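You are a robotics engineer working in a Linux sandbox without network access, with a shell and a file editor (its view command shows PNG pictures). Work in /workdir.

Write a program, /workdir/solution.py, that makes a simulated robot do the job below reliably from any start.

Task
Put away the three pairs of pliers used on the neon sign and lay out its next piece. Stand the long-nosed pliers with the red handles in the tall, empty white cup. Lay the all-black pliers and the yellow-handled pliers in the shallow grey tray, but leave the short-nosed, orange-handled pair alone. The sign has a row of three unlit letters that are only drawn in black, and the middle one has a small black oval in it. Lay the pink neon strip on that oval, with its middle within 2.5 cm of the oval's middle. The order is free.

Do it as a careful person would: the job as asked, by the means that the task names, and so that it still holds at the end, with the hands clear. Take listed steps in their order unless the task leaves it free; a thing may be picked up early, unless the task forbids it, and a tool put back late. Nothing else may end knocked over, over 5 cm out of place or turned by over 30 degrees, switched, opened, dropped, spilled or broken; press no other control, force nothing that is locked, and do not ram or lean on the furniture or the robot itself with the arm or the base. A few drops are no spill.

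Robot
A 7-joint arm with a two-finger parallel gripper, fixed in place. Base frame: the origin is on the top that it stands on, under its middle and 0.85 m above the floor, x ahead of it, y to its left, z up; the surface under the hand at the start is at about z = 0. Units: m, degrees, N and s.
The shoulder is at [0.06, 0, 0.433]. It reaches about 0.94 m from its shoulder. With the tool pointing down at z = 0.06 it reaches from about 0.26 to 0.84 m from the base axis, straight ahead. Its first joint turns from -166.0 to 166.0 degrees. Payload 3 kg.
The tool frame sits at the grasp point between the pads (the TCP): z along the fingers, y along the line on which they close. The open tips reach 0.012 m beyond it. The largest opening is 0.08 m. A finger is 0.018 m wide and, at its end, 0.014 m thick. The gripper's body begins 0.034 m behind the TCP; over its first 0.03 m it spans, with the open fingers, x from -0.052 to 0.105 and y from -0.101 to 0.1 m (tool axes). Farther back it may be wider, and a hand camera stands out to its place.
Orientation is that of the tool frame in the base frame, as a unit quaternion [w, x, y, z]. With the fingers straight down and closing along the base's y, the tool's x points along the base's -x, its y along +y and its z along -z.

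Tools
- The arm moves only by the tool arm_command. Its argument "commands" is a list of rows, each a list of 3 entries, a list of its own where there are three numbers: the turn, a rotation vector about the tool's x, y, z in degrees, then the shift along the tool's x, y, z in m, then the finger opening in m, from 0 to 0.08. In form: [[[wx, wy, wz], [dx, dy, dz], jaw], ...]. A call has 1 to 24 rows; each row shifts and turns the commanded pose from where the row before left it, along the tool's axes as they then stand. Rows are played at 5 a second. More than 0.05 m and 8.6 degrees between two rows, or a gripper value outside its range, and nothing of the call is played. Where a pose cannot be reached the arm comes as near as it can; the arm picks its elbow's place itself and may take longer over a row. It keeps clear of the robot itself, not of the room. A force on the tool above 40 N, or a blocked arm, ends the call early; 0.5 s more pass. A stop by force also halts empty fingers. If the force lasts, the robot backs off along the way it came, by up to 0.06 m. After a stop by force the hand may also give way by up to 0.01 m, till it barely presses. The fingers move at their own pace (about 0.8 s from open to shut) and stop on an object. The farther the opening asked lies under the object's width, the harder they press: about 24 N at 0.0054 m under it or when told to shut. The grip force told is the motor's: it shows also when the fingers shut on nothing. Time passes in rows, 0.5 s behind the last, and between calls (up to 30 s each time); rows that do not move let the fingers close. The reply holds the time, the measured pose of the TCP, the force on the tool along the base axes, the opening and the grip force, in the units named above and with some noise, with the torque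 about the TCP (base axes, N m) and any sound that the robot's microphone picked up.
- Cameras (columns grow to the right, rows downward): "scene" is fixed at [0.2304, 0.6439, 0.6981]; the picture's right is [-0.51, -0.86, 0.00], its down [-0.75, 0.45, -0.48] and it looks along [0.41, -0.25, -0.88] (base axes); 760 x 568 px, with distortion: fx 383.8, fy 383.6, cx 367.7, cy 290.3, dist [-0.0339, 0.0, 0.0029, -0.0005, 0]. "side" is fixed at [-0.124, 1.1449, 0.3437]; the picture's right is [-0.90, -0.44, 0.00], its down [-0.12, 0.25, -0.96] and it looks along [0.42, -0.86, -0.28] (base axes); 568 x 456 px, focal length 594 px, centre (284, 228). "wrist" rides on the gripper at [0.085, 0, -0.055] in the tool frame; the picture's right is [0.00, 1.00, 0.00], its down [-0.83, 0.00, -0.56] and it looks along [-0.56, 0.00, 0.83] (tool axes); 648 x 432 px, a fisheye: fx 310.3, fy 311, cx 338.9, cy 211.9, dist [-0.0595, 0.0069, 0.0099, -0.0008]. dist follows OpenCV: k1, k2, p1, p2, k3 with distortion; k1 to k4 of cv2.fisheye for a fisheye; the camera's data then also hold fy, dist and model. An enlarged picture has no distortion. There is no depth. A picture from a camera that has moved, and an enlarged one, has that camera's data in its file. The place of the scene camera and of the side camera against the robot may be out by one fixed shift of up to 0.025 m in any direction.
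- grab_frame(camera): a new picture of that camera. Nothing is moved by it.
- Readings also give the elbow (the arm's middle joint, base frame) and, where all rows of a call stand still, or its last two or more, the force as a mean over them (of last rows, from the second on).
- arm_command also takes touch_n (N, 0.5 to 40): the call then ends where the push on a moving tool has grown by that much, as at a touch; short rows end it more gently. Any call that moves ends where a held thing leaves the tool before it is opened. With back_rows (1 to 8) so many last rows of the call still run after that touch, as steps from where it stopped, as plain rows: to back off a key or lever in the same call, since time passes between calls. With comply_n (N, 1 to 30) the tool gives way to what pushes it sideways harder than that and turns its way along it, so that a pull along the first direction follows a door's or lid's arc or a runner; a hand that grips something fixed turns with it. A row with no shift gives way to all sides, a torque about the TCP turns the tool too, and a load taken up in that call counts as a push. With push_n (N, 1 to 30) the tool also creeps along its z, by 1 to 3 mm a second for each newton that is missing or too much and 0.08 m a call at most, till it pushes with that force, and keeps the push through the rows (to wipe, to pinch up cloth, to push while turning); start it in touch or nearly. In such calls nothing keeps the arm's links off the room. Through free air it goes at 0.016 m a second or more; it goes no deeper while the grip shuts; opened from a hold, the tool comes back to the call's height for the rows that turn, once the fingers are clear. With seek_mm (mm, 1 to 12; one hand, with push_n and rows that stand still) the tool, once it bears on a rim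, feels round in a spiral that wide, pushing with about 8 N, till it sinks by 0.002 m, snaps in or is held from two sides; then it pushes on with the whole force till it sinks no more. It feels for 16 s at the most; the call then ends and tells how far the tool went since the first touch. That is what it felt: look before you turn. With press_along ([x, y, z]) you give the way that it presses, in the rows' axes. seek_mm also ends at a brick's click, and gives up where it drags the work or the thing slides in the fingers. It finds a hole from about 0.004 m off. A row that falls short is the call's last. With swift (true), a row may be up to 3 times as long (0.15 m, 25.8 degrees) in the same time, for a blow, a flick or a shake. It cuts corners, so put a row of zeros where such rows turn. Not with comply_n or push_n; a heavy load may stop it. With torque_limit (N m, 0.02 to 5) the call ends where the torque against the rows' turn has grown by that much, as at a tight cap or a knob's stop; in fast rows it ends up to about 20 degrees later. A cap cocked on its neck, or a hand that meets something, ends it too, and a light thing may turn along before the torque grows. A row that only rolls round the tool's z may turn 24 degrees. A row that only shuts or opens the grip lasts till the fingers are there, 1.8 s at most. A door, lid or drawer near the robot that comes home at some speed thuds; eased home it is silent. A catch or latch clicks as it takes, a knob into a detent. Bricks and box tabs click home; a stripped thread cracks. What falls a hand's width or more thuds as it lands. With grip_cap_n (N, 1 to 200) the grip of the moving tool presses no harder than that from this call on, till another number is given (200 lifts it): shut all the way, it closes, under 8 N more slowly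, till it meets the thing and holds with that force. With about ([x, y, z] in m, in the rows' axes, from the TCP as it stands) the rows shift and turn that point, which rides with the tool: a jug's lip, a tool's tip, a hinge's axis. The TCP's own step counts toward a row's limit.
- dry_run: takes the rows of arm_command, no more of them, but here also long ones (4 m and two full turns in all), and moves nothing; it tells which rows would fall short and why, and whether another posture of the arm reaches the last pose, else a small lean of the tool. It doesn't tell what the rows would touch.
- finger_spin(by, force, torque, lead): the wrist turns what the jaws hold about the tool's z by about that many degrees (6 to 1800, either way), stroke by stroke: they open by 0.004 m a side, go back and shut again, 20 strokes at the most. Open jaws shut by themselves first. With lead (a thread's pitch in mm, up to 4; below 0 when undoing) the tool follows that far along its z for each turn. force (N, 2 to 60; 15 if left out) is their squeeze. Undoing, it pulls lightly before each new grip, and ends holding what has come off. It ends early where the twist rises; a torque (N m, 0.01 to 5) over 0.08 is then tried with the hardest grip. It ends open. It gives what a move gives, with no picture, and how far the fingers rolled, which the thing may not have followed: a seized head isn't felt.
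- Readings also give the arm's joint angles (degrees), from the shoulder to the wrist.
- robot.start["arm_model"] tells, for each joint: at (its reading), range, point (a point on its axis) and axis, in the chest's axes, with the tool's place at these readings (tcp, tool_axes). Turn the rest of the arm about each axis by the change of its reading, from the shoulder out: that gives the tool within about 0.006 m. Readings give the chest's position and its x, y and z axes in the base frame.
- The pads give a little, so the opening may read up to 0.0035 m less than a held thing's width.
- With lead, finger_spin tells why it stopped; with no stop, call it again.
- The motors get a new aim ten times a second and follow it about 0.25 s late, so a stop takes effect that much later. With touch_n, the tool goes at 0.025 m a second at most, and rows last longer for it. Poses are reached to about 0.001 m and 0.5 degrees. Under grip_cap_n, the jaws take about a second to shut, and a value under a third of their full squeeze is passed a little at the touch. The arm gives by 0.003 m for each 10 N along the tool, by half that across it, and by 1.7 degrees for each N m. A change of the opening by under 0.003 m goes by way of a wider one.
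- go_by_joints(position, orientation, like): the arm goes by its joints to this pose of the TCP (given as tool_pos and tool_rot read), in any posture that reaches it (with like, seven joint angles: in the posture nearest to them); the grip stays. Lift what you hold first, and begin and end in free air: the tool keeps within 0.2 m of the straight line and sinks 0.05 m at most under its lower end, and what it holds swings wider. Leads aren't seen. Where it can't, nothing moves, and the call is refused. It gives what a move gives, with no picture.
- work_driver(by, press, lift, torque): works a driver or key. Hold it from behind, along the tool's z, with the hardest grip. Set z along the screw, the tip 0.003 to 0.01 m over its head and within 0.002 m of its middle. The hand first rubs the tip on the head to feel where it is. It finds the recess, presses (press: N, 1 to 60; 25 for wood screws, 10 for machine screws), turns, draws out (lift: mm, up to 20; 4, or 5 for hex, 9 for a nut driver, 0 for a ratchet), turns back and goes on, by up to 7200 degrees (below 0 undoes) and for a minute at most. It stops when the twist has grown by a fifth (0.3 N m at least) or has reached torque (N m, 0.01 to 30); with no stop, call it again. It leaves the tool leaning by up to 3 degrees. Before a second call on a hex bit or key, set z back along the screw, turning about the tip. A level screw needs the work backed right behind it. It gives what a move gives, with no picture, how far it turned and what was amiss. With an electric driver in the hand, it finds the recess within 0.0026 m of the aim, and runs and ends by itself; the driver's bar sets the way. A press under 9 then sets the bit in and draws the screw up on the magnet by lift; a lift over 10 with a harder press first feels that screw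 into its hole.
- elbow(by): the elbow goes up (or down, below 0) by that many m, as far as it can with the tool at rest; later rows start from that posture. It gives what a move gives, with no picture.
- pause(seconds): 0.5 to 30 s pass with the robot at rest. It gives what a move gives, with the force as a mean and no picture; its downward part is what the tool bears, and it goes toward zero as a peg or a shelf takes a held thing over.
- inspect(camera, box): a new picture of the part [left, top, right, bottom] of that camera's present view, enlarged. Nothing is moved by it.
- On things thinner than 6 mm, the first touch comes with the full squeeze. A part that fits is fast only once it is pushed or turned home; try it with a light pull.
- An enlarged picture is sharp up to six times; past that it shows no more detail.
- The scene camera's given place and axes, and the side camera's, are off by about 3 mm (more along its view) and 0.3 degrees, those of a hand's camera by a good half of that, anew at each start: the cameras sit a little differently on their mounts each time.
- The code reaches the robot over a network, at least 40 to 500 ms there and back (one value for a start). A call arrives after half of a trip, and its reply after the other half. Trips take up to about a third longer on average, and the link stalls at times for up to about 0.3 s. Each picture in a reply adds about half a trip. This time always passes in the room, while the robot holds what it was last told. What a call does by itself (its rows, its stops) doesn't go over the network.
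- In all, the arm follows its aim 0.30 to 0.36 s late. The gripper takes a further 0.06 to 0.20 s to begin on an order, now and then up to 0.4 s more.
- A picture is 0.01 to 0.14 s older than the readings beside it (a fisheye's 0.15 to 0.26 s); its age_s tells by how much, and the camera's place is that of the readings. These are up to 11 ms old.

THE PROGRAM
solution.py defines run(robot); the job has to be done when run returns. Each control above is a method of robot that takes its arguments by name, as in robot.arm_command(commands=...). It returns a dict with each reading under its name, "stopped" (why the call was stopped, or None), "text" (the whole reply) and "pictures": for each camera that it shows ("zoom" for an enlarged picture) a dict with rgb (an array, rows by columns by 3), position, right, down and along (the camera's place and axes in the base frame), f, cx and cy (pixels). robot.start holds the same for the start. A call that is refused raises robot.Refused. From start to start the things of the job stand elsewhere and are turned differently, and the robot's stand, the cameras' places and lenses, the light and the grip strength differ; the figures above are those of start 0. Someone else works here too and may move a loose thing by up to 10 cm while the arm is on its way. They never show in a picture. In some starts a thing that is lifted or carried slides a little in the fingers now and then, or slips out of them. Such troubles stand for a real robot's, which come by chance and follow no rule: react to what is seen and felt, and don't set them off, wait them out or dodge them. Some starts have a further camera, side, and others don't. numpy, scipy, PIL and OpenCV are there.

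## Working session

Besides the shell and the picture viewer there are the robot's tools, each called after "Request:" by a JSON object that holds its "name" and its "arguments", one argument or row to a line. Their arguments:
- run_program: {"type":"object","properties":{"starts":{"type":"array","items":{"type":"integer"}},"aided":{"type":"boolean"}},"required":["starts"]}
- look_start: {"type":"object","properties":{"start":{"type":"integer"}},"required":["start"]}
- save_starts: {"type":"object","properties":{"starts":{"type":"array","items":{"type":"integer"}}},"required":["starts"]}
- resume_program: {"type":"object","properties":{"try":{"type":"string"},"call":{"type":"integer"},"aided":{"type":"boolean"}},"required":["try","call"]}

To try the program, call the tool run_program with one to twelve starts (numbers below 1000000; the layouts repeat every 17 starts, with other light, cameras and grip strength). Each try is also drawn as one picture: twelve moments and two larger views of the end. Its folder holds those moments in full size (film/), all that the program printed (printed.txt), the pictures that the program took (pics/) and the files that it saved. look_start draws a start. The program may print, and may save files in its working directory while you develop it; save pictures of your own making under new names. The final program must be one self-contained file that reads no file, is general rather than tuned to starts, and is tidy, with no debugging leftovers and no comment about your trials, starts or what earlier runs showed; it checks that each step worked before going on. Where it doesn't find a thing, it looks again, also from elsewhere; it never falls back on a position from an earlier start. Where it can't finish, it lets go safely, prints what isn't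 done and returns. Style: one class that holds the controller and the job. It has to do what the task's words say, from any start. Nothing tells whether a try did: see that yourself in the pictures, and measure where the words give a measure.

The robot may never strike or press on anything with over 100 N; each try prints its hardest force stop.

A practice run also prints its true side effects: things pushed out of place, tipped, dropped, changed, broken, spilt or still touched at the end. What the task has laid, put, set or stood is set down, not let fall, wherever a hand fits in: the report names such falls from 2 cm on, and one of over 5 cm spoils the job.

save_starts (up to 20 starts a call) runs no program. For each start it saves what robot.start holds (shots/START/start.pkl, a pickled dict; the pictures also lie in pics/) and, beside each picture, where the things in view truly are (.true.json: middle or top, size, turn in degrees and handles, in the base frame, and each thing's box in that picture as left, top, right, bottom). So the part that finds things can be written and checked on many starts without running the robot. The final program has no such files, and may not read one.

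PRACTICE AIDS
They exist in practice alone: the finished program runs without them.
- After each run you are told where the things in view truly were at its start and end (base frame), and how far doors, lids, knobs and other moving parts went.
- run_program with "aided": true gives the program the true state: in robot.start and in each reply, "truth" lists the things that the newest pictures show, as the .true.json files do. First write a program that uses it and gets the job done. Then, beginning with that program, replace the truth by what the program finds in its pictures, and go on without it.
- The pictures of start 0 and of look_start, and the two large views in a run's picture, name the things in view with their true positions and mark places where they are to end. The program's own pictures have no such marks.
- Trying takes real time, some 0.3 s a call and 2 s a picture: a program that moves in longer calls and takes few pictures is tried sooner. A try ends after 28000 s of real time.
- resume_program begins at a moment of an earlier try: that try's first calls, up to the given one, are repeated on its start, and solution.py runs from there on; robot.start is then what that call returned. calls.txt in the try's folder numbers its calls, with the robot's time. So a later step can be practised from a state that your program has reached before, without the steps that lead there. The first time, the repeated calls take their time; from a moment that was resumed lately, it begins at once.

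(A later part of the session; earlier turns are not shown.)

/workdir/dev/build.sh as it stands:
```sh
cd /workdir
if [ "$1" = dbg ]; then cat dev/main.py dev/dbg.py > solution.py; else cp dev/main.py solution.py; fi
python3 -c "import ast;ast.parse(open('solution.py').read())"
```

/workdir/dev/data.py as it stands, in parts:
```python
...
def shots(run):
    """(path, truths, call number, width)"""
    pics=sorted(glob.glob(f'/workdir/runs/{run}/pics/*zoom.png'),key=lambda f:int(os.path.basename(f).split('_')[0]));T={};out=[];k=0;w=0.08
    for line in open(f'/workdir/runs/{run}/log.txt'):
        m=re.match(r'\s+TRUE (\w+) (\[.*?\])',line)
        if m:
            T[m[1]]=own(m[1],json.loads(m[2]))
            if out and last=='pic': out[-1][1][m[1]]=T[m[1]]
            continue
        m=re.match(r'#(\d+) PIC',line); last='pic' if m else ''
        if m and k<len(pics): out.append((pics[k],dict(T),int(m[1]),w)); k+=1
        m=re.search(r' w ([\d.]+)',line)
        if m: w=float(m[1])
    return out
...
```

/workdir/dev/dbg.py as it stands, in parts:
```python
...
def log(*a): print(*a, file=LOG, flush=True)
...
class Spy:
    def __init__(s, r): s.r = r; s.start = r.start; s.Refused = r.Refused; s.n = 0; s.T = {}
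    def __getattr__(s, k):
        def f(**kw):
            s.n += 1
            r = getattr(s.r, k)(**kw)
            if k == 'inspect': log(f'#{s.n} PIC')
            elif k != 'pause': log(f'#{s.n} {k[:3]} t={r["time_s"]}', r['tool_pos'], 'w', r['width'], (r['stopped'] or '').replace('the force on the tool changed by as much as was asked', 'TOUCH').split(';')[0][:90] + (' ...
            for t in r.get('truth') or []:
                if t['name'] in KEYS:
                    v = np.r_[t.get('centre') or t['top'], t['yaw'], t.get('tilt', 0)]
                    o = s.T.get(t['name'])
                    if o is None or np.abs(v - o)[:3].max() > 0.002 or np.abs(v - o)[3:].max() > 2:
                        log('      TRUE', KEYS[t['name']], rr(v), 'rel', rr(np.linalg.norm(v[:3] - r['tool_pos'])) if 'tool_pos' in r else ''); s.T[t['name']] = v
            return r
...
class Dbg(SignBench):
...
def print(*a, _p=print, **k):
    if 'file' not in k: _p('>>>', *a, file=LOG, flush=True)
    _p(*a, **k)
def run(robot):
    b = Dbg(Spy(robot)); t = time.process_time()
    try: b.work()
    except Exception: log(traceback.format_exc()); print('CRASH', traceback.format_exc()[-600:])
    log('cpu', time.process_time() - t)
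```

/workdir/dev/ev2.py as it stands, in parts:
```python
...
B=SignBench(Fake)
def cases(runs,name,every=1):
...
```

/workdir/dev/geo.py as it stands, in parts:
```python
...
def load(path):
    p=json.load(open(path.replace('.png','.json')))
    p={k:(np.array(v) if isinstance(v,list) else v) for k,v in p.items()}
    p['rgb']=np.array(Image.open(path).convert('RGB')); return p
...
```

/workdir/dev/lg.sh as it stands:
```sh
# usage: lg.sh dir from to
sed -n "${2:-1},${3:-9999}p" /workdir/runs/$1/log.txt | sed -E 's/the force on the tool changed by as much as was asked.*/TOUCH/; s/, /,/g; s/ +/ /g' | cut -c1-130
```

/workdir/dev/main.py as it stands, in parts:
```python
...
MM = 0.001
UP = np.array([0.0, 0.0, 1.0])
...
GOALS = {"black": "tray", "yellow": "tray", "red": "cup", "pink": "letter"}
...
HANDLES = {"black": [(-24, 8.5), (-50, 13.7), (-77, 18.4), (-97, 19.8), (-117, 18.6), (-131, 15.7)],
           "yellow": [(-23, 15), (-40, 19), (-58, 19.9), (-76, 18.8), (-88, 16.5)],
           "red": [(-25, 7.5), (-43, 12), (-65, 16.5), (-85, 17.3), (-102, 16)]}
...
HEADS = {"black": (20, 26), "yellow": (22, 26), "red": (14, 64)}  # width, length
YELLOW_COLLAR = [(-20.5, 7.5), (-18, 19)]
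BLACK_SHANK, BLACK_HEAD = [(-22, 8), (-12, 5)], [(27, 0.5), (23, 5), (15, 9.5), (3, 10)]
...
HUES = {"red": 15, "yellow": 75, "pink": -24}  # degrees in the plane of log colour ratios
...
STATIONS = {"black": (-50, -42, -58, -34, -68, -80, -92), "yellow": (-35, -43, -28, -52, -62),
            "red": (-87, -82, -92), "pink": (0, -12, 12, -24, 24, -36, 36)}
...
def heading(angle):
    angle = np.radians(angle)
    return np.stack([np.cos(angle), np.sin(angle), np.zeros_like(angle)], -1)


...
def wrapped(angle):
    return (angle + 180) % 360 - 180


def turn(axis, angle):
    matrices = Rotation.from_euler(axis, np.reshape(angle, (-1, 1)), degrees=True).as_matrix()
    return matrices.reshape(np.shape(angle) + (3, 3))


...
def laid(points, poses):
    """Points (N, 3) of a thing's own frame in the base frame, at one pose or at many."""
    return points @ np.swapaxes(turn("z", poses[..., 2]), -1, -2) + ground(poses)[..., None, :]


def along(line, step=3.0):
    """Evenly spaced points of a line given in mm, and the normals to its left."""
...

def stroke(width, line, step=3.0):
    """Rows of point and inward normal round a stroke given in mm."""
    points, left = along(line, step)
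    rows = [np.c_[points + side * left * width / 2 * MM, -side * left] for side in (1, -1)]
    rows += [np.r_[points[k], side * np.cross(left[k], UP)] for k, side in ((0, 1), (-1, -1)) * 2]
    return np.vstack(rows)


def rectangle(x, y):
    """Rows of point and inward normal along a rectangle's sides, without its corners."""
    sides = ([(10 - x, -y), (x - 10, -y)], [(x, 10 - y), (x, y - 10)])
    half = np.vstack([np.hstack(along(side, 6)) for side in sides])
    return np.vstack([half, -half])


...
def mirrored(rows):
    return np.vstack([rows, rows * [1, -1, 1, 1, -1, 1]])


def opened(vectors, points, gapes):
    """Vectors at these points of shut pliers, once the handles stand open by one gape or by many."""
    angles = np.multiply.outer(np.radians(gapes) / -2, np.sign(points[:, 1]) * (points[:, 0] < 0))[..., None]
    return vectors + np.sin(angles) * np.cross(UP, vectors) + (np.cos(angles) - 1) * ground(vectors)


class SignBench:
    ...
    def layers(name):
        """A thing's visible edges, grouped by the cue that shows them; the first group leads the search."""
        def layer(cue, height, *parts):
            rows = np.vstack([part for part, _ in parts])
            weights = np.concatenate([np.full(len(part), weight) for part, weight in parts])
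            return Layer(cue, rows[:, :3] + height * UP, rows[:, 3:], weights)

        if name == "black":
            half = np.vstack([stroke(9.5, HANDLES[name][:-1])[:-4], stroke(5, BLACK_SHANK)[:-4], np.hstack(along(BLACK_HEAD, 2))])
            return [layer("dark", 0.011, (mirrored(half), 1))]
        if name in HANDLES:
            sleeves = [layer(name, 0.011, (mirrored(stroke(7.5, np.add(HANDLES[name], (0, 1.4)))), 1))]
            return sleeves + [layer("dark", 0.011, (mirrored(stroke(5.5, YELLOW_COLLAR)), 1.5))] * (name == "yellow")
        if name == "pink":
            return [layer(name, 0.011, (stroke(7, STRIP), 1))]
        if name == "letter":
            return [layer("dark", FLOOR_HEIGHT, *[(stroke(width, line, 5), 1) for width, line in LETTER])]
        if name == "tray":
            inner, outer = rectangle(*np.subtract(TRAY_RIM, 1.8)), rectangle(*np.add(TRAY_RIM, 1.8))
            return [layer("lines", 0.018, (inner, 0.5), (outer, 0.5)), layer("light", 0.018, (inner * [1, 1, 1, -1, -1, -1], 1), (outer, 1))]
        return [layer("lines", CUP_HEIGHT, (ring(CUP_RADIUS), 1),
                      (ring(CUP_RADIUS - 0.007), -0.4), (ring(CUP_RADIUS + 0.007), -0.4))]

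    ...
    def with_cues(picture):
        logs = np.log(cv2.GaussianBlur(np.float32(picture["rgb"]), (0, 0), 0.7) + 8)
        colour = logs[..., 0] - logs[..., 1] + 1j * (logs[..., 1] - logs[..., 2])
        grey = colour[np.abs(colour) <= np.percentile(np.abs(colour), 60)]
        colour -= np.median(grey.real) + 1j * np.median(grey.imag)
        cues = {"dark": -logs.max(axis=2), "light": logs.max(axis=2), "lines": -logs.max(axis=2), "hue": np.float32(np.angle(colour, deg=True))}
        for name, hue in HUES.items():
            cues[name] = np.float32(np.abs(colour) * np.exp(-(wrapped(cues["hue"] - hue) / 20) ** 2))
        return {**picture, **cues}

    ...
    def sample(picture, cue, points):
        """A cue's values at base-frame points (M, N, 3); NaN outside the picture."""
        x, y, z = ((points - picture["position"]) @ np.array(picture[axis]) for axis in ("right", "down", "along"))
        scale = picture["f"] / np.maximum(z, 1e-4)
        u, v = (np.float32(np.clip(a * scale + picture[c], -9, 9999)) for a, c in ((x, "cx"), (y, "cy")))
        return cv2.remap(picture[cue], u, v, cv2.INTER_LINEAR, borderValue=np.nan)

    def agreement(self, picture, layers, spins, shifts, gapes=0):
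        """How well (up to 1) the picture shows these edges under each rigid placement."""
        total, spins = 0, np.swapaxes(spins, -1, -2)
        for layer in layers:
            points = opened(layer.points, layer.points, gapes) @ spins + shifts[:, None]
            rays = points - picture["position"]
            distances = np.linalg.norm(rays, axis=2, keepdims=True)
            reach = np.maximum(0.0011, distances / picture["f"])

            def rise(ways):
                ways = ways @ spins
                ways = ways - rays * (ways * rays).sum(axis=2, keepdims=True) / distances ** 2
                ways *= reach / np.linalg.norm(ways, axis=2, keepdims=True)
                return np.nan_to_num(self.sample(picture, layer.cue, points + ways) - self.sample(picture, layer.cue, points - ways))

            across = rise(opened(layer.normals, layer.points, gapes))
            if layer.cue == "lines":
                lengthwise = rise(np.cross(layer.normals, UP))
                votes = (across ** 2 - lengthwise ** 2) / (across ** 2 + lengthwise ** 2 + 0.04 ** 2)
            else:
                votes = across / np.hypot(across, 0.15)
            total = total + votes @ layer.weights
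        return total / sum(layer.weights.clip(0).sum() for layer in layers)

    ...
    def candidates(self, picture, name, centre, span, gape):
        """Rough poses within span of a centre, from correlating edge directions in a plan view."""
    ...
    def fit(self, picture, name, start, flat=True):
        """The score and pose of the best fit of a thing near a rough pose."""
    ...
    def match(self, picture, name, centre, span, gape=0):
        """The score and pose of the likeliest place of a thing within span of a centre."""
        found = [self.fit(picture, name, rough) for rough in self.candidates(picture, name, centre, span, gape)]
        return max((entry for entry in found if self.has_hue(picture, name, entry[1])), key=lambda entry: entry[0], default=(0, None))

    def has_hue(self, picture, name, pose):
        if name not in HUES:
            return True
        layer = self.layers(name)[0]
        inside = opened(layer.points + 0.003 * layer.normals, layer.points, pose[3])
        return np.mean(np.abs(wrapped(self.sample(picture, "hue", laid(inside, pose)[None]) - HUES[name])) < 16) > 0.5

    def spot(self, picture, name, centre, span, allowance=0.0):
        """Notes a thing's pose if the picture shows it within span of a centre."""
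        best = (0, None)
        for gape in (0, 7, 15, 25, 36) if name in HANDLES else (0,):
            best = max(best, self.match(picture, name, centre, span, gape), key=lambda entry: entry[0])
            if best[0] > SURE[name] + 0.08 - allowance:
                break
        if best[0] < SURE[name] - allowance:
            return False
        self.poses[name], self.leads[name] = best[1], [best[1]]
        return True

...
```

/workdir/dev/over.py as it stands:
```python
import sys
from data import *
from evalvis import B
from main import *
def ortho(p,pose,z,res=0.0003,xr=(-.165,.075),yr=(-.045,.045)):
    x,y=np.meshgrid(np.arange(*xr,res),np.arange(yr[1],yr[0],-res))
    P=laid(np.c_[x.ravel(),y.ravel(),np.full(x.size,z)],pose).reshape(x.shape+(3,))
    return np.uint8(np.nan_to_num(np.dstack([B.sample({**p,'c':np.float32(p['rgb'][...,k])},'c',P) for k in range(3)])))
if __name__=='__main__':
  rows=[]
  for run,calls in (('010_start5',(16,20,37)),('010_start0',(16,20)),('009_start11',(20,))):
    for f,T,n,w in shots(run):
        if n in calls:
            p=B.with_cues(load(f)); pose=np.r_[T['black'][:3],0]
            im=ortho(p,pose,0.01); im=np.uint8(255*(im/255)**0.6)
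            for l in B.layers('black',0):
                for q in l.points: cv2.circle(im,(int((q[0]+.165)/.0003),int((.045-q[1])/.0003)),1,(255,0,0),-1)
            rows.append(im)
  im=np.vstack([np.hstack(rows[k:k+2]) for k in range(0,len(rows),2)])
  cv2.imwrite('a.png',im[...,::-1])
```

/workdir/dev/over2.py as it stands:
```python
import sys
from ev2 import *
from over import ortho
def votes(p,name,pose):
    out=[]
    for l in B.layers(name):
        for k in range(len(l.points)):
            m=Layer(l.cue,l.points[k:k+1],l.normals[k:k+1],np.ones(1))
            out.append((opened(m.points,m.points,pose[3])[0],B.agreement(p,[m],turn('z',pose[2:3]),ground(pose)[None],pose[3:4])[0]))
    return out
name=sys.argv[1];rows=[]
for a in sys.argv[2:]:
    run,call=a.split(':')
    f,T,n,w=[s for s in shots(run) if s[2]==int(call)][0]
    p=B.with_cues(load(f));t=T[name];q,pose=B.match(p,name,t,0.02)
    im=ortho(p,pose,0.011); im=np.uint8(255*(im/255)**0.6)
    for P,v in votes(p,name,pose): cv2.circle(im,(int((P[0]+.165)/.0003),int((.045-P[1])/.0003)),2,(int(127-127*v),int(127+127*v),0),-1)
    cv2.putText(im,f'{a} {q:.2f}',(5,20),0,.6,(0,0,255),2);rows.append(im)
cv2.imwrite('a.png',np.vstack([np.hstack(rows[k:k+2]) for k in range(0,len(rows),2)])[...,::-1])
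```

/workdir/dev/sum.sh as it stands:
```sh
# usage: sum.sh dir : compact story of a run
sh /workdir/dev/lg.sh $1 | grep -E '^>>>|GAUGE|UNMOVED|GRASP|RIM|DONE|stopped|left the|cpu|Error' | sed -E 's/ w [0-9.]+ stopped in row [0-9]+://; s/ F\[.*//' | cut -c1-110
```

```bash
cd /workdir && python3 - <<'EOF'
s=open('dev/main.py').read()
def rep(a,b):
    global s
    assert s.count(a)>=1,a
    s=s.replace(a,b)
def cut(start,end,new):
    global s
    i=s.index(start); j=s.index(end,i)
    s=s[:i]+new+s[j:]
rep('np.maximum(0.0011, distances','np.maximum(0.0016, distances')
rep('''        cues = {"dark": -logs.max(axis=2), "light": logs.max(axis=2), "lines": -logs.max(axis=2), "hue": np.float32(np.angle(colour, deg=True))}
''','''        light, glint = logs.max(axis=2), int(0.0055 * picture["f"] / picture["position"][2]) | 1
        dark = cv2.morphologyEx(-light, cv2.MORPH_CLOSE, cv2.getStructuringElement(cv2.MORPH_ELLIPSE, (glint, glint)))
        cues = {"dark": dark, "light": light, "lines": light, "hue": np.float32(np.angle(colour, deg=True))}
''')
cut('    def has_hue(','    def spot(self','''    def has_hue(self, picture, name, pose):
        """Whether the outline at this pose is filled with the thing's own colour."""
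        if name not in GOALS:
            return True
        layer = self.layers(name)[0]
        inside = laid(opened(layer.points + 0.003 * layer.normals, layer.points, pose[3]), pose)[None]
        if name == "black":
            return np.mean(self.sample(picture, "red", inside) + self.sample(picture, "yellow", inside) > 0.4) < 0.15
        return np.mean(np.abs(wrapped(self.sample(picture, "hue", inside) - HUES[name])) < 16) > 0.5

''')
rep('(0, 7, 15, 25, 36) if name','(0, 8, 16, 24, 32) if name')
open('dev/main.py','w').write(s)
EOF
cd dev; cat > ev4.py <<'EOF'
import sys
from ev2 import *
name=sys.argv[1];out=[]
for run,n,f,t,z in cases(sys.argv[2].split(','),name):
    p=B.with_cues(load(f));d=np.linalg.norm(p['position'][:2]-t[:2])
    if z<.5 and d>.25: continue
    r=[B.fit(p,name,c) for c in B.candidates(p,name,t,0.2 if z<.5 else .4,0)]
    r=sorted([x for x in r if B.has_hue(p,name,x[1])],key=lambda x:-x[0])
    ok=lambda x:np.linalg.norm(x[1][:2]-t[:2])<0.025 and (name in('cup','tray') or abs(wrapped((x[1][2]-t[2])*(2 if name=='pink' else 1)))<20)
    good=[x for x in r if ok(x)];bad=[x for x in r if not ok(x)]
    e=(0,0)
    if good and name in STATIONS:
        pose=good[0][1];st=STATIONS[name][0]*MM
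        e=(pose[:2]+st*heading(pose[2])[:2]-t[:2]-st*heading(t[2])[:2])@turn('z',t[2])[:2,:2]*1e3
    out.append((z,good[0][0] if good else 0,bad[0][0] if bad else 0,*e,'T'*(t[4]>3)))
for lo,hi in((0,.25),(.25,.5),(.5,1)):
    print(name,lo,' '.join(f'{q*100:.0f}/{b*100:.0f}'+(f'({x:.0f},{y:.0f})' if hi<1 else '')+T for z,q,b,x,y,T in out if lo<z<hi))
EOF
sed -i "s/'T'\*(t\[4\]>3)/'T'*int(t[4]>3)/" ev4.py
R=010_start5,010_start0,009_start11,009_start5; (OMP_NUM_THREADS=1 python3 ev4.py black $R; OMP_NUM_THREADS=1 python3 ev4.py pink $R) > e1.txt & (OMP_NUM_THREADS=1 python3 ev4.py yellow $R;OMP_NUM_THREADS=1 python3 ev4.py red $R) > e2.txt; wait; cat e1.txt e2.txt
```

```text
black 0 81/66(-0,-1) 85/57(1,-0) 74/53(-3,4) 81/65(-3,-2) 84/55(-7,2) 80/62(-2,-1) 80/54(-6,-2) 67/57(1,0) 80/66(-3,-2)
black 0.25 89/54(3,-0) 76/61(2,0) 83/57(1,1) 85/59(1,0) 91/59(2,1) 93/61(2,1) 93/61(2,1) 70/63(3,3) 78/57(-0,1) 89/55(2,0) 90/56(-1,-1) 87/53(-2,-1) 87/54(-4,-1) 72/58(-3,0) 88/54(3,-0) 0/67(0,0)T 79/56(8,-5)T 0/47(0,0)T 61/54(22,-1)T 73/57(7,-4)T
black 0.5 94/63 90/73 83/64 94/67 76/68 89/66 84/68 93/60 89/67 90/61 93/67 94/64 89/72 0/60T 0/72T 68/60T
pink 0 94/15(8,-0) 94/20(5,-2) 94/0(5,-1)
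pink 0.25 93/0(1,-1) 93/0(3,-0) 91/15(4,-1) 93/0(1,-1) 92/0(2,-1) 92/0(2,-1) 93/16(5,0) 92/0(3,-2) 90/0(3,-1) 91/0(-0,-3) 89/0(1,-2) 90/0(2,-1) 89/0(2,-2) 92/21(1,-2) 89/0(0,-3) 93/0(1,0) 92/19(2,-0) 93/16(4,1) 92/19(5,0) 91/0(1,-0)
pink 0.5 89/26 84/0 89/20 86/0 90/0 86/27 84/0 90/17 84/0 89/42 88/27 82/13 87/16 87/18 88/21 88/25 83/0 89/19 86/13 91/0
yellow 0 75/77(-2,-1) 81/81(2,-3) 77/78(3,-3) 86/73(1,-3) 72/78(2,-4) 87/70(-2,-0) 70/76(1,-4) 82/73(-0,-4) 76/79(2,-4) 82/69(-1,-3)
yellow 0.25 87/74(-1,-1) 86/71(-1,-1) 87/72(-1,-1) 84/80(1,-1) 85/78(1,-3) 85/76(2,-3) 87/73(-1,-1) 87/71(-2,-0) 84/78(-0,-2) 88/74(-2,-2) 87/71(-3,-2) 83/74(-2,-3) 88/74(-1,-1) 87/73(-1,-2) 87/75(-1,-2) 88/73(-1,-1) 86/73(-1,-2) 81/75(-0,-1) 81/74(-0,-3) 82/75(0,-1) 86/73(-1,-1)
yellow 0.5 85/68 87/76 83/71 82/80 84/79 81/77 81/76 82/62 88/74 71/70 85/68 86/77 84/66 87/77 84/71
red 0 92/62(-1,0) 81/59(-0,-1) 86/59(-1,-1) 95/60(-0,1) 93/62(-1,0) 83/60(-1,-1) 96/61(0,2) 94/61(0,1) 80/59(0,-1) 78/58(0,-1) 96/61(1,2) 93/61(-1,0) 80/60(-1,-1) 95/60(-0,2) 95/60(-0,1)
red 0.25 96/61(1,1) 96/61(1,-0) 96/61(2,1) 96/62(1,1) 95/61(2,0) 95/62(2,-1) 95/63(2,0) 95/62(3,2) 95/62(3,1) 95/63(3,2) 96/61(1,1) 96/61(1,0) 95/62(0,1) 96/62(1,-0) 95/62(0,1) 95/62(0,1) 95/61(4,-0) 95/62(-1,2) 96/62(0,1) 95/60(1,1)
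red 0.5 94/63 95/63 96/64 95/65 96/66 93/63 94/63 96/67 94/65 94/63 94/63 95/63 96/64 95/65
```

```bash
cd /workdir/dev && python3 - <<'EOF'
from ev2 import *
print([(r,n,round(float(z),2)) for r,n,f,t,z in cases(['010_start5','010_start0'],'yellow') if z<.5][:30])
EOF
OMP_NUM_THREADS=1 python3 over2.py yellow 010_start5:16 010_start0:16 010_start0:48 010_start0:134 2>&1 | tail -3
```

```text
[('010_start5', 16, 0.33), ('010_start5', 114, 0.33), ('010_start5', 118, 0.17), ('010_start5', 131, 0.33), ('010_start5', 135, 0.17), ('010_start5', 160, 0.38), ('010_start5', 179, 0.42), ('010_start5', 194, 0.42), ('010_start5', 198, 0.33), ('010_start5', 238, 0.33), ('010_start5', 259, 0.33), ('010_start5', 262, 0.33), ('010_start5', 268, 0.33), ('010_start0', 16, 0.33), ('010_start0', 45, 0.33), ('010_start0', 48, 0.17), ('010_start0', 70, 0.38), ('010_start0', 88, 0.42), ('010_start0', 103, 0.42), ('010_start0', 107, 0.33)]
    return points @ np.swapaxes(turn("z", poses[..., 2]), -1, -2) + ground(poses)[..., None, :]
                                          ~~~~~^^^^^^^^
TypeError: 'NoneType' object is not subscriptable
```

```bash
cd /workdir/dev && OMP_NUM_THREADS=1 python3 over2.py yellow 010_start5:114 010_start5:118 010_start0:45 010_start0:70 2>&1 | tail -3
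```

```text
(no output)
```

View /workdir/dev/a.png

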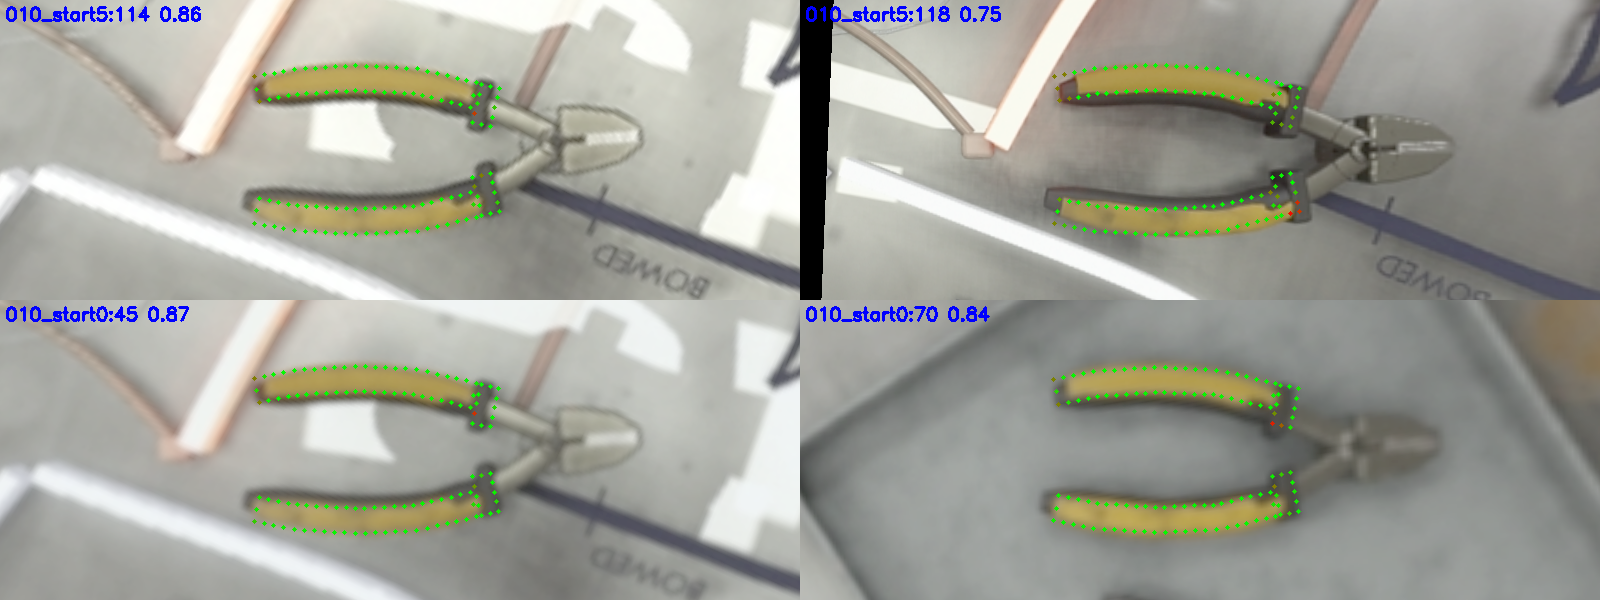

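```bash
cd /workdir && python3 - <<'EOF'
s=open('dev/main.py').read()
def rep(a,b):
    global s
    assert s.count(a)>=1,a
    s=s.replace(a,b)
def cut(start,end,new):
    global s
    i=s.index(start); j=s.index(end,i)
    s=s[:i]+new+s[j:]
cut('YELLOW_COLLAR =','STRIP =','''SHANKS = {"black": [(-22, 8), (-12, 5)], "yellow": [(-15, 12), (-5, 6)]}
JAW, COLLAR = [(27, 0.5), (23, 5), (15, 9.5), (3, 10)], [(-21, 7.5), (-19, 19)]
''')
cut('        if name == "black":\n            half','        if name == "pink":\n            return [layer','''        if name in HANDLES:
            sleeves = mirrored(stroke(7.5, np.add(HANDLES[name], (0, 1.4))))
            if name == "red":
                return [layer(name, 0.011, (sleeves, 1))]
            steel = mirrored(np.vstack([stroke(5.5, SHANKS[name], ends=False), np.hstack(along(JAW, 2))]))
            if name == "yellow":
                return [layer(name, 0.012, (sleeves, 1)), layer("dark", 0.012, (mirrored(stroke(5.5, COLLAR)), 1.5)),
                        layer("lines", 0.012, (steel, 1))]
            return [layer("dark", 0.011, (mirrored(stroke(9.5, HANDLES[name][:-1], ends=False)), 1), (steel, 1))]
''')
cut('def stroke(','def rectangle','''def stroke(width, line, step=3.0, ends=True):
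    """Rows of point and inward normal round a stroke given in mm."""
    points, left = along(line, step)
    rows = [np.c_[points + side * left * width / 2 * MM, -side * left] for side in (1, -1)]
    rows += [np.r_[points[k], side * np.cross(left[k], UP)] for k, side in ((0, 1), (-1, -1)) * 2 if ends]
    return np.vstack(rows)


''')
open('dev/main.py','w').write(s)
EOF
cd dev; R=010_start5,010_start0,009_start11,009_start5; OMP_NUM_THREADS=1 python3 ev4.py yellow $R
```

```text
yellow 0 68/53(2,-2) 73/60(2,-2) 68/59(3,-1) 79/62(1,-2) 68/58(-2,-2) 74/56(0,0) 67/59(-2,-1) 71/55(2,-2) 68/57(-2,-1) 70/52(2,-1)
yellow 0.25 78/61(1,0) 77/61(0,-1) 77/53(0,-1) 78/57(1,-2) 79/56(1,-3) 81/55(2,-3) 76/61(-0,-0) 74/59(-1,1) 77/58(1,-1) 79/62(-0,-1) 79/58(-3,-1) 77/65(-1,-1) 77/61(1,1) 78/62(0,-2) 78/60(-0,-3) 79/59(1,-1) 79/59(0,-2) 77/64(0,-0) 77/63(-0,-2) 77/60(1,-0) 77/62(1,1)
yellow 0.5 74/53 76/63 73/58 75/54 78/56 72/54 73/61 69/49 75/62 62/57 77/53 75/64 73/53 75/63 74/57
```

```bash
cd /workdir && sed -i 's/^SURE = .*/SURE = {"black": 0.7, "yellow": 0.6, "red": 0.66, "pink": 0.55, "letter": 0.6, "tray": 0.5, "cup": 0.5}/' dev/main.py && python3 - <<'EOF'
d=open('dev/dbg.py').read()
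d=d.replace("""            s.n += 1
            r = getattr(s.r, k)(**kw)
""","""            s.n += 1
            b = s.b
            if FAKE and k == 'arm_command' and b.held and 'touch_n' not in kw and len(kw['commands']) >= 7 and s.drops.get(b.held, 0) < FAKE and s.rng.random() < 0.8:
                s.drops[b.held] = s.drops.get(b.held, 0) + 1
                rows = kw['commands']; j = min(int(s.rng.integers(1, len(rows) - 1)), 16); log('   FAKE DROP at row', j, 'of', len(rows))
                kw = dict(commands=rows[:j] + [[a, c, 0.08] for a, c, _ in (rows[j:j + 3] + [[[0] * 3, [0] * 3, 0]] * 3)[:3]] + [[[0] * 3, [0] * 3, 0.0]] * 5)
            r = getattr(s.r, k)(**kw)
""").replace("s.T = {}","s.T = {}; s.drops = {}; s.rng = np.random.default_rng(int(time.time()))").replace("    b = Dbg(Spy(robot)); t","    b = Dbg(Spy(robot)); b.robot.b = b; t")
open('dev/dbg.py','w').write(d)
EOF
cat > dev/build.sh <<'EOF'
cd /workdir
if [ "$1" = dbg ]; then (cat dev/main.py; echo "FAKE = ${2:-0}"; cat dev/dbg.py) > solution.py; else cp dev/main.py solution.py; fi
python3 -c "import ast;ast.parse(open('solution.py').read())"
EOF
sed -i 's/GAUGE|UNMOVED/FAKE|GAUGE|UNMOVED/' dev/sum.sh; sh dev/build.sh dbg 2
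```

```text
(no output)
```

Request:
{"name": "run_program", "arguments": {
  "starts": [1,2,3],
  "aided": true
}}

```text
start 1: the program ran to its end; ended at 1742 s after 827 calls; force stops 0; side effects: pliers black tipped; piece pink was dropped, not set down; pink neon piece was let fall 9 cm into its place; picture: runs/011_start1/film.png
truly, at the start (base frame, m): long nose pliers middle [0.45, 0.056, 0.009], turned -104.0 degrees; white pen cup top [0.123, 0.628, 0.004], turned 19.0 degrees; black side pliers middle [0.528, 0.043, 0.009], turned 87.0 degrees; tray for cut strokes top [0.412, 0.7, 0.003], turned 90.0 degrees; yellow and black pliers middle [0.578, -0.029, 0.009], turned 113.0 degrees; pink neon piece middle [0.397, 0.378, 0.01], turned 90.0 degrees; upper letter outline top [0.485, 0.243, 0.004], turned 90.0 degrees; neon sign middle [0.622, 0.226, 0.008], turned 90.0 degrees; segment middle [0.669, 0.215, 0.01], turned to 0.0 degrees (shut -60.0, open 60.0); segment middle [0.667, 0.195, 0.01], turned to 0.0 degrees (shut -60.0, open 60.0); longer bendable neon piece middle [0.666, 0.182, 0.01], turned 84.0 degrees; moving handle of the long nose pliers middle [0.471, 0.072, 0.009], turned to 0.0 degrees (shut 0.0, open 32.0); moving handle of the black side pliers middle [0.51, 0.044, 0.009], turned to 0.0 degrees (shut 0.0, open 32.0); glue bottle middle [0.65, 0.05, 0.044], turned 110.0 degrees; length of soft neon flex middle [0.186, 0.29, 0.005]; neon flex coil middle [0.706, 0.569, 0.039], turned 90.0 degrees
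truly, at the end (base frame, m): long nose pliers middle [0.247, 0.58, 0.005], turned -70.0 degrees; white pen cup top [0.123, 0.628, 0.004], turned 19.0 degrees; black side pliers middle [0.441, 0.584, 0.027], turned -171.0 degrees; tray for cut strokes top [0.4, 0.685, 0.003], turned 99.0 degrees; yellow and black pliers middle [0.445, 0.671, 0.009], turned 70.0 degrees; pink neon piece middle [0.497, 0.224, 0.01], turned 34.0 degrees; upper letter outline top [0.485, 0.243, 0.004], turned 90.0 degrees; moving handle of the long nose pliers middle [0.225, 0.594, 0.005], turned to -0.0 degrees (shut 0.0, open 32.0); marker pen middle [0.23, 0.85, 0.009], turned 170.0 degrees; moving handle of the yellow and black pliers middle [0.425, 0.672, 0.009], turned to 0.0 degrees (shut 0.0, open 32.0)
truly, parts that move: segment turns from -60 (shut) to 60 (open) degrees: 0 at the start, 0 to 0 on the way, 0 at the end; segment turns from -60 (shut) to 60 (open) degrees: 0 at the start, 0 to 0 on the way, 0 at the end; moving handle of the long nose pliers turns from 0 (shut) to 32 (open) degrees: 0 at the start, 0 to 0 on the way, -0 at the end; moving handle of the black side pliers turns from 0 (shut) to 32 (open) degrees: 0 at the start, 0 to 0 on the way, -0 at the end; moving handle of the yellow and black pliers turns from 0 (shut) to 32 (open) degrees: -0 at the start, -0 to -0 on the way, 0 at the end; segment turns from -60 (shut) to 60 (open) degrees: 0 at the start, 0 to 0 on the way, 0 at the end; segment turns from -60 (shut) to 60 (open) degrees: -0 at the start, -0 to -0 on the way, 0 at the end; segment turns from -60 (shut) to 60 (open) degrees: -0 at the start, -0 to -0 on the way, 0 at the end
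black pliers into the tray: it slipped out of the fingers
black pliers into the tray: it slipped out of the fingers
black pliers into the tray: it slipped out of the fingers
black pliers into the tray: the fingers did not get round it
black pliers into the tray: it slipped out of the fingers
black pliers into the tray: nothing like the black one was found
yellow pliers into the tray: it slipped out of the fingers
yellow pliers into the tray: it slipped out of the fingers
red pliers into the cup: it slipped out of the fingers
red pliers into the cup: it slipped out of the fingers
red pliers into the cup: it is no longer where it was
red pliers into the cup: it is no longer where it was
red pliers into the cup: it is no longer where it was
red pliers into the cup: it is no longer where it was
pink strip onto the oval: it slipped out of the fingers
black pliers into the tray: nothing like the black one was found
red pliers into the cup: nothing like the red one was found
black pliers into the tray: nothing like the black one was found
red pliers into the cup: nothing like the red one was found
Not done: black pliers into the tray, red pliers into the cup

start 2: the program ran to its end; ended at 2092 s after 1125 calls; force stops 5, the hardest at 43 N; side effects: station was pushed out of place; stroke tray was pushed out of place; piece pink was dropped, not set down; pink neon piece was let fall 9 cm into its place; picture: runs/011_start2/film.png
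truly, at the start (base frame, m): long nose pliers middle [0.45, 0.056, 0.009], turned -104.0 degrees; white pen cup top [0.042, 0.647, 0.004], turned 101.0 degrees; black side pliers middle [0.528, 0.043, 0.009], turned 87.0 degrees; tray for cut strokes top [0.412, 0.7, 0.003], turned 90.0 degrees; yellow and black pliers middle [0.578, -0.029, 0.009], turned 113.0 degrees; pink neon piece middle [0.397, 0.378, 0.01], turned 90.0 degrees; upper letter outline top [0.485, 0.243, 0.004], turned 90.0 degrees; length of soft neon flex middle [0.186, 0.29, 0.005]
truly, at the end (base frame, m): long nose pliers middle [0.279, 0.54, 0.005], turned -94.0 degrees; white pen cup top [0.042, 0.647, 0.004], turned 101.0 degrees; black side pliers middle [0.311, -0.074, 0.034], turned 9.0 degrees; tray for cut strokes top [0.309, -0.144, 0.045], turned -88.0 degrees; yellow and black pliers middle [0.584, -0.028, 0.009], turned 112.0 degrees; pink neon piece middle [0.497, 0.222, 0.01], turned 35.0 degrees; upper letter outline top [0.488, 0.244, 0.004], turned 91.0 degrees; marker pen middle [0.23, 0.85, 0.009], turned 170.0 degrees; moving handle of the long nose pliers middle [0.265, 0.562, 0.005], turned to -0.0 degrees (shut 0.0, open 32.0)
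truly, parts that move: moving handle of the black side pliers turns from 0 (shut) to 32 (open) degrees: 0 at the start, 0 to 1.6 on the way, -0 at the end; moving handle of the long nose pliers turns from 0 (shut) to 32 (open) degrees: 0 at the start, 0 to 0 on the way, -0 at the end; moving handle of the yellow and black pliers turns from 0 (shut) to 32 (open) degrees: -0 at the start, -0 to -0 on the way, 0 at the end; segment turns from -60 (shut) to 60 (open) degrees: 0 at the start, 0 to 0 on the way, 0 at the end; segment turns from -60 (shut) to 60 (open) degrees: -0 at the start, -0 to -0 on the way, -0 at the end; segment turns from -60 (shut) to 60 (open) degrees: 0 at the start, 0 to 0 on the way, 0 at the end; segment turns from -60 (shut) to 60 (open) degrees: 0 at the start, 0 to 0 on the way, 0 at the end; segment turns from -60 (shut) to 60 (open) degrees: -0 at the start, -0 to -0 on the way, -0 at the end
black pliers into the tray: it slipped out of the fingers
black pliers into the tray: it slipped out of the fingers
black pliers into the tray: it slipped out of the fingers
black pliers into the tray: nothing like the tray one was found
yellow pliers into the tray: the arm was stopped on its way
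yellow pliers into the tray: the arm was stopped on its way
yellow pliers into the tray: the arm was stopped on its way
yellow pliers into the tray: the arm was stopped on its way
yellow pliers into the tray: the arm was stopped on its way
yellow pliers into the tray: the arm was stopped on its way
red pliers into the cup: it slipped out of the fingers
red pliers into the cup: it slipped out of the fingers
red pliers into the cup: it slipped out of the fingers
red pliers into the cup: nothing like the red one was found
pink strip onto the oval: it slipped out of the fingers
pink strip onto the oval: it slipped out of the fingers
pink strip onto the oval: the fingers did not get round it
pink strip onto the oval: it slipped out of the fingers
black pliers into the tray: it is no longer where it was
black pliers into the tray: a pose is out of reach
black pliers into the tray: a pose is out of reach
black pliers into the tray: nothing like the black one was found
yellow pliers into the tray: the arm was stopped on its way
yellow pliers into the tray: the arm was stopped on its way
yellow pliers into the tray: the arm was stopped on its way
yellow pliers into the tray: the arm was stopped on its way
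yellow pliers into the tray: the arm was stopped on its way
yellow pliers into the tray: the arm was stopped on its way
red pliers into the cup: nothing like the red one was found
black pliers into the tray: nothing like the black one was found
yellow pliers into the tray: the arm was stopped on its way
yellow pliers into the tray: the arm was stopped on its way
yellow pliers into the tray: it is no longer where it was
yellow pliers into the tray: the fingers did not get round it
yellow pliers into the tray: the arm was stopped on its way
yellow pliers into the tray: the arm was stopped on its way
red pliers into the cup: nothing like the red one was found
Not done: black pliers into the tray, yellow pliers into the tray, red pliers into the cup

start 3: the program ran to its end; ended at 1505 s after 722 calls; force stops 0; side effects: pliers black was dropped, not set down; piece pink was dropped, not set down; pink neon piece was let fall 9 cm into its place; picture: runs/011_start3/film.png
truly, at the start (base frame, m): long nose pliers middle [0.45, 0.056, 0.009], turned -104.0 degrees; white pen cup top [0.015, 0.635, 0.004], turned 35.0 degrees; black side pliers middle [0.528, 0.043, 0.009], turned 87.0 degrees; tray for cut strokes top [0.413, 0.7, 0.003], turned 90.0 degrees; yellow and black pliers middle [0.578, -0.029, 0.009], turned 113.0 degrees; pink neon piece middle [0.397, 0.378, 0.01], turned 90.0 degrees; upper letter outline top [0.485, 0.242, 0.004], turned 90.0 degrees; length of soft neon flex middle [0.186, 0.289, 0.005]; neon sign middle [0.622, 0.226, 0.008], turned 90.0 degrees; moving handle of the long nose pliers middle [0.471, 0.072, 0.009], turned to 0.0 degrees (shut 0.0, open 32.0); segment middle [0.669, 0.214, 0.01], turned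 to 0.0 degrees (shut -60.0, open 60.0); segment middle [0.668, 0.204, 0.01], turned to 0.0 degrees (shut -60.0, open 60.0); neon flex coil middle [0.706, 0.569, 0.039], turned 90.0 degrees; segment middle [0.667, 0.194, 0.01], turned to 0.0 degrees (shut -60.0, open 60.0); longer bendable neon piece middle [0.666, 0.182, 0.01], turned 84.0 degrees; moving handle of the black side pliers middle [0.51, 0.044, 0.009], turned to 0.0 degrees (shut 0.0, open 32.0)
truly, at the end (base frame, m): long nose pliers middle [0.165, 0.618, 0.005], turned -85.0 degrees; white pen cup top [0.015, 0.635, 0.004], turned 35.0 degrees; black side pliers middle [0.441, 0.539, 0.007], turned -122.0 degrees; tray for cut strokes top [0.409, 0.719, 0.003], turned 95.0 degrees; yellow and black pliers middle [0.463, 0.549, 0.007], turned -123.0 degrees; pink neon piece middle [0.508, 0.199, 0.01], turned 32.0 degrees; upper letter outline top [0.503, 0.218, 0.004], turned 90.0 degrees; moving handle of the long nose pliers middle [0.179, 0.64, 0.005], turned to -0.0 degrees (shut 0.0, open 32.0); marker pen middle [0.23, 0.85, 0.009], turned 170.0 degrees
truly, parts that move: moving handle of the long nose pliers turns from 0 (shut) to 32 (open) degrees: 0 at the start, 0 to 0 on the way, -0 at the end; segment turns from -60 (shut) to 60 (open) degrees: 0 at the start, 0 to 0 on the way, 0 at the end; segment turns from -60 (shut) to 60 (open) degrees: 0 at the start, 0 to 0 on the way, 0 at the end; segment turns from -60 (shut) to 60 (open) degrees: 0 at the start, 0 to 0 on the way, 0 at the end; moving handle of the black side pliers turns from 0 (shut) to 32 (open) degrees: 0 at the start, 0 to 32 on the way, 30.1 at the end; moving handle of the yellow and black pliers turns from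 0 (shut) to 32 (open) degrees: -0 at the start, -0 to 32 on the way, -0 at the end; segment turns from -60 (shut) to 60 (open) degrees: -0 at the start, -0 to -0 on the way, -0 at the end; segment turns from -60 (shut) to 60 (open) degrees: -0 at the start, -0 to -0 on the way, -0 at the end
s did not get round it
black pliers into the tray: the fingers did not get round it
black pliers into the tray: it is no longer where it was
black pliers into the tray: it is no longer where it was
yellow pliers into the tray: it slipped out of the fingers
yellow pliers into the tray: it slipped out of the fingers
yellow pliers into the tray: the fingers did not get round it
yellow pliers into the tray: the fingers did not get round it
yellow pliers into the tray: the fingers did not get round it
yellow pliers into the tray: the fingers did not get round it
red pliers into the cup: it slipped out of the fingers
red pliers into the cup: it slipped out of the fingers
red pliers into the cup: it slipped out of the fingers
red pliers into the cup: no grasp is within reach
red pliers into the cup: no grasp is within reach
red pliers into the cup: no grasp is within reach
pink strip onto the oval: it slipped out of the fingers
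black pliers into the tray: nothing like the black one was found
yellow pliers into the tray: the fingers did not get round it
yellow pliers into the tray: the fingers did not get round it
yellow pliers into the tray: the fingers did not get round it
yellow pliers into the tray: the fingers did not get round it
yellow pliers into the tray: the fingers did not get round it
yellow pliers into the tray: the fingers did not get round it
red pliers into the cup: no grasp is within reach
red pliers into the cup: no grasp is within reach
red pliers into the cup: no grasp is within reach
red pliers into the cup: no grasp is within reach
red pliers into the cup: no grasp is within reach
red pliers into the cup: no grasp is within reach
black pliers into the tray: nothing like the black one was found
yellow pliers into the tray: the fingers did not get round it
yellow pliers into the tray: the fingers did not get round it
yellow pliers into the tray: the fingers did not get round it
yellow pliers into the tray: the fingers did not get round it
yellow pliers into the tray: the fingers did not get round it
yellow pliers into the tray: the fingers did not get round it
red pliers into the cup: no grasp is within reach
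red pliers into the cup: no grasp is within reach
red pliers into the cup: no grasp is within reach
red pliers into the cup: no grasp is within reach
red pliers into the cup: no grasp is within reach
red pliers into the cup: no grasp is within reach
Not done: black pliers into the tray, yellow pliers into the tray, red pliers into the cup
```

```bash
cd /workdir && cat > dev/story.sh <<'EOF'
# usage: story.sh dir [from to] : events, true poses at rest, best matches
python3 - "$@" <<'PY'
import sys,re,json
L=open(f'/workdir/runs/{sys.argv[1]}/log.txt').read().split('\n');a,b=(int(sys.argv[2]),int(sys.argv[3])) if len(sys.argv)>2 else (0,9999)
n=0;pend={};best={};T={}
def flush():
    if best and a<=n<=b: print(f'#{n} see',' '.join(f'{k}:{v[0]}@{v[1]}' for k,v in best.items()))
    best.clear()
def truth():
    for k,v in pend.items():
        if v[2]<0.09 and a<=n<=b: print('    T',k,str(v).replace(' ',''))
    pend.clear()
for l in L:
    m=re.match(r'#(\d+) ',l)
    if m:
        flush(); n=int(m[1])
        if 'PIC' in l: truth()
        if a<=n<=b and 'stopped' in l and 'TOUCH' not in l or 'left the' in l and a<=n<=b: print(re.sub(r' +',' ',l)[:120])
        elif 'TOUCH' in l and a<=n<=b: print(f'#{n} touch',re.search(r'\[.*?\]',l)[0].replace(' ',''))
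        continue
    m=re.match(r'\s+TRUE (\w+) (\[.*?\])',l)
    if m: pend[m[1]]=json.loads(m[2]);continue
    m=re.match(r'\s+match (\w+) \d+ ([\d.]+) (\[.*\])',l)
    if m:
        v=json.loads(m[3])
        if m[1] not in best or float(m[2])>best[m[1]][0]: best[m[1]]=(float(m[2]),f'{v[0]:.3f},{v[1]:.3f},{v[2]:.0f},g{v[3]:.0f}')
        continue
    if re.search('>>>|GRASP|GAUGE|FAKE|UNMOVED|RIM|DONE|Error',l):
        flush()
        if a<=n<=b: print(l.strip().replace(', ',',')[:110])
PY
EOF
sh dev/story.sh 011_start2 14 140 | head -90
```

```text
#16 see black:0.87@0.522,0.104,88,g0 yellow:0.78@0.557,-0.001,110,g0 red:0.96@0.451,0.031,258,g0
GRASP black [-0.058,0.0,0.0,0.0567,0.017]
#20 see black:0.82@0.526,0.102,88,g0
#23 touch [0.5238,0.0517,0.0165]
FAKE DROP at row 3 of 20
>>> black pliers into the tray: it slipped out of the fingers
    T black [0.515,0.159,0.009,108.0,0.0]
    T red [0.452,0.054,0.009,-100.0,0.0]
#33 see black:0.87@0.487,0.215,108,g0 yellow:0.73@0.559,0.000,110,g0 red:0.96@0.455,0.029,262,g0 pink:0.92@0.396,0.379,90,g0
GRASP black [-0.05,0.0,0.0,0.0535,0.017]
#37 see black:0.83@0.493,0.214,108,g0
#40 touch [0.5081,0.1671,0.0163]
FAKE DROP at row 11 of 16
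>>> black pliers into the tray: it slipped out of the fingers
    T black [0.453,0.54,0.015,164.0,11.0]
#50 see black:0.98@0.392,0.547,165,g1 pink:0.58@0.398,0.377,90,g0
GRASP black [-0.05,0.0,0.0,0.0542,0.017]
#54 see black:0.82@0.395,0.550,166,g2
#57 touch [0.4282,0.5408,0.0162]
#62 arm t=137.7 [0.404, 0.6596, 0.1097] w 0.0001 stopped in row 8: the held thing left the tool F[-0.1, -0.5, 0.0] 
>>> black pliers into the tray: it slipped out of the fingers
    T black [0.409,0.633,0.009,-176.0,0.0]
#67 see black:0.8@0.347,0.618,185,g0
GRASP black [-0.05,0.0,0.0,0.0537,0.017]
#70 see black:0.62@0.365,0.624,181,g0
#73 touch [0.4145,0.6255,0.0162]
GAUGE black [0.57,0.61] [-0.05,0.0,0.0,0.0591,0.0174] [0.0022,0.0,0.0,0.0,0.0]
#80 see tray:0.19@0.397,0.590,39,g0
UNMOVED tray False
#84 see tray:0.15@0.439,0.798,62,g0
#87 see tray:0.15@0.447,0.794,61,g0
#90 see tray:0.26@0.528,0.441,87,g0
#93 see tray:0.14@0.407,0.833,164,g0
#96 see tray:0.14@0.433,0.796,77,g0
#99 see tray:0.22@0.551,0.407,89,g0
#106 see tray:0.38@0.834,0.193,92,g0
#116 see tray:0.38@0.837,0.239,92,g0
#119 see tray:0.37@0.838,0.215,92,g0
>>> black pliers into the tray: nothing like the tray one was found
```

```bash
cd /workdir && sh dev/story.sh 011_start1 14 330 | grep -v "^#.*see tray\|UNMOVED" | head -75
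```

```text
#16 see black:0.87@0.522,0.105,88,g0 yellow:0.78@0.559,0.001,111,g0 red:0.96@0.451,0.033,258,g0
GRASP black [-0.058,0.0,0.0,0.0567,0.017]
#20 see black:0.83@0.525,0.099,88,g0
#23 touch [0.5232,0.0503,0.0167]
#26 arm t=69.0 [0.5235, 0.0495, 0.0482] w 0.0 stopped in row 4: the held thing left the tool F[0.1, 0.5, -0.3] 
>>> black pliers into the tray: it slipped out of the fingers
    T black [0.53,0.043,0.009,87.0,0.0]
#31 see black:0.86@0.524,0.104,88,g0 yellow:0.79@0.560,0.001,109,g0 red:0.96@0.451,0.033,258,g0
GRASP black [-0.05,0.0,0.0,0.0533,0.017]
#34 see black:0.82@0.526,0.099,88,g0
#37 touch [0.5263,0.0493,0.0165]
FAKE DROP at row 3 of 20
>>> black pliers into the tray: it slipped out of the fingers
    T black [0.522,0.135,0.009,103.0,0.0]
    T yellow [0.58,-0.029,0.009,110.0,0.0]
#47 see black:0.88@0.498,0.196,104,g0 yellow:0.74@0.561,0.001,107,g0 red:0.96@0.451,0.032,259,g0 pink:0.92@0.395,0.381,90,g0
GRASP black [-0.042,0.0,0.0,0.0552,0.017]
#51 see black:0.8@0.502,0.191,104,g0
#54 touch [0.5116,0.1577,0.0164]
FAKE DROP at row 12 of 17
>>> black pliers into the tray: it slipped out of the fingers
    T black [0.442,0.589,0.02,-174.0,37.0]
#64 see black:0.82@0.380,0.576,189,g2 pink:0.59@0.397,0.376,89,g0
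GRASP black [-0.05,0.0,0.0,0.0553,0.017]
#68 see black:0.76@0.384,0.579,189,g0
#71 touch [0.4335,0.5848,0.0163]
>>> black pliers into the tray: the fingers did not get round it
    T black [0.441,0.584,0.027,-171.0,90.0]
    T tray [0.4,0.684,0.003,99.0,0.0]
#81 see black:0.57@0.436,0.482,180,g26
#84 see black:0.55@0.427,0.490,182,g36
#87 see black:0.61@0.604,-0.081,276,g2
#90 see black:0.81@0.492,-0.432,191,g0
#93 see black:0.69@0.434,0.018,255,g2
#99 see black:0.6@0.379,-0.279,222,g7
#102 see black:0.62@0.388,-0.153,39,g0
#105 see black:0.7@0.454,0.024,257,g-0 yellow:0.76@0.561,0.000,108,g0 red:0.93@0.452,0.034,259,g1
GRASP black [-0.042,0.0,0.0,0.0574,0.017]
#109 see black:0.62@0.444,0.016,261,g1
#112 touch [0.4507,0.0587,0.0165]
#117 arm t=275.6 [0.4474, 0.1125, 0.111] w 0.0 stopped in row 10: the held thing left the tool F[-0.5, 0.8, 0.1] 
>>> black pliers into the tray: it slipped out of the fingers
    T red [0.442,0.077,0.009,-97.0,0.0]
#122 see black:0.55@0.576,0.041,262,g4
#125 see black:0.54@0.576,0.041,262,g4
#128 see black:0.57@0.453,0.303,187,g25
#131 see black:0.59@0.605,-0.077,276,g4
#134 see black:0.6@0.603,-0.082,276,g2
#137 see black:0.81@0.492,-0.431,191,g0
#140 see black:0.59@0.578,0.295,262,g3
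#143 see black:0.56@0.444,0.328,98,g3
#146 see black:0.6@0.367,-0.285,220,g7
#149 see black:0.66@0.452,0.054,264,g1
#152 see black:0.6@0.443,0.436,79,g5
#155 see black:0.58@0.375,-0.282,223,g8
#158 see black:0.65@0.453,0.053,264,g2
#161 see black:0.61@0.443,0.300,278,g2
#164 see black:0.59@0.256,0.710,88,g5
#167 see black:0.61@0.577,0.297,262,g3
#170 see black:0.72@0.383,-0.159,39,g0
#173 see black:0.66@0.490,-0.433,191,g0
#179 see black:0.56@0.437,0.033,266,g0
#182 see black:0.6@0.377,-0.280,222,g7
#185 see black:0.6@0.441,0.303,279,g4
#188 see black:0.61@0.572,-0.154,238,g3
#191 see black:0.57@0.376,-0.282,222,g8
#194 see black:0.6@0.443,0.300,278,g2
>>> black pliers into the tray: nothing like the black one was found
#198 see yellow:0.74@0.562,-0.000,108,g0 black:0.57@0.443,-0.209,22,g4 red:0.95@0.446,0.055,265,g1
GRASP yellow [-0.035,0.0,0.0,0.0615,0.017]
#202 see yellow:0.66@0.563,0.000,108,g0
#205 touch [0.5735,-0.0256,0.0165]
FAKE DROP at row 11 of 22
>>> yellow pliers into the tray: it slipped out of the fingers
    T yellow [0.51,0.319,0.009,147.0,0.0]
```

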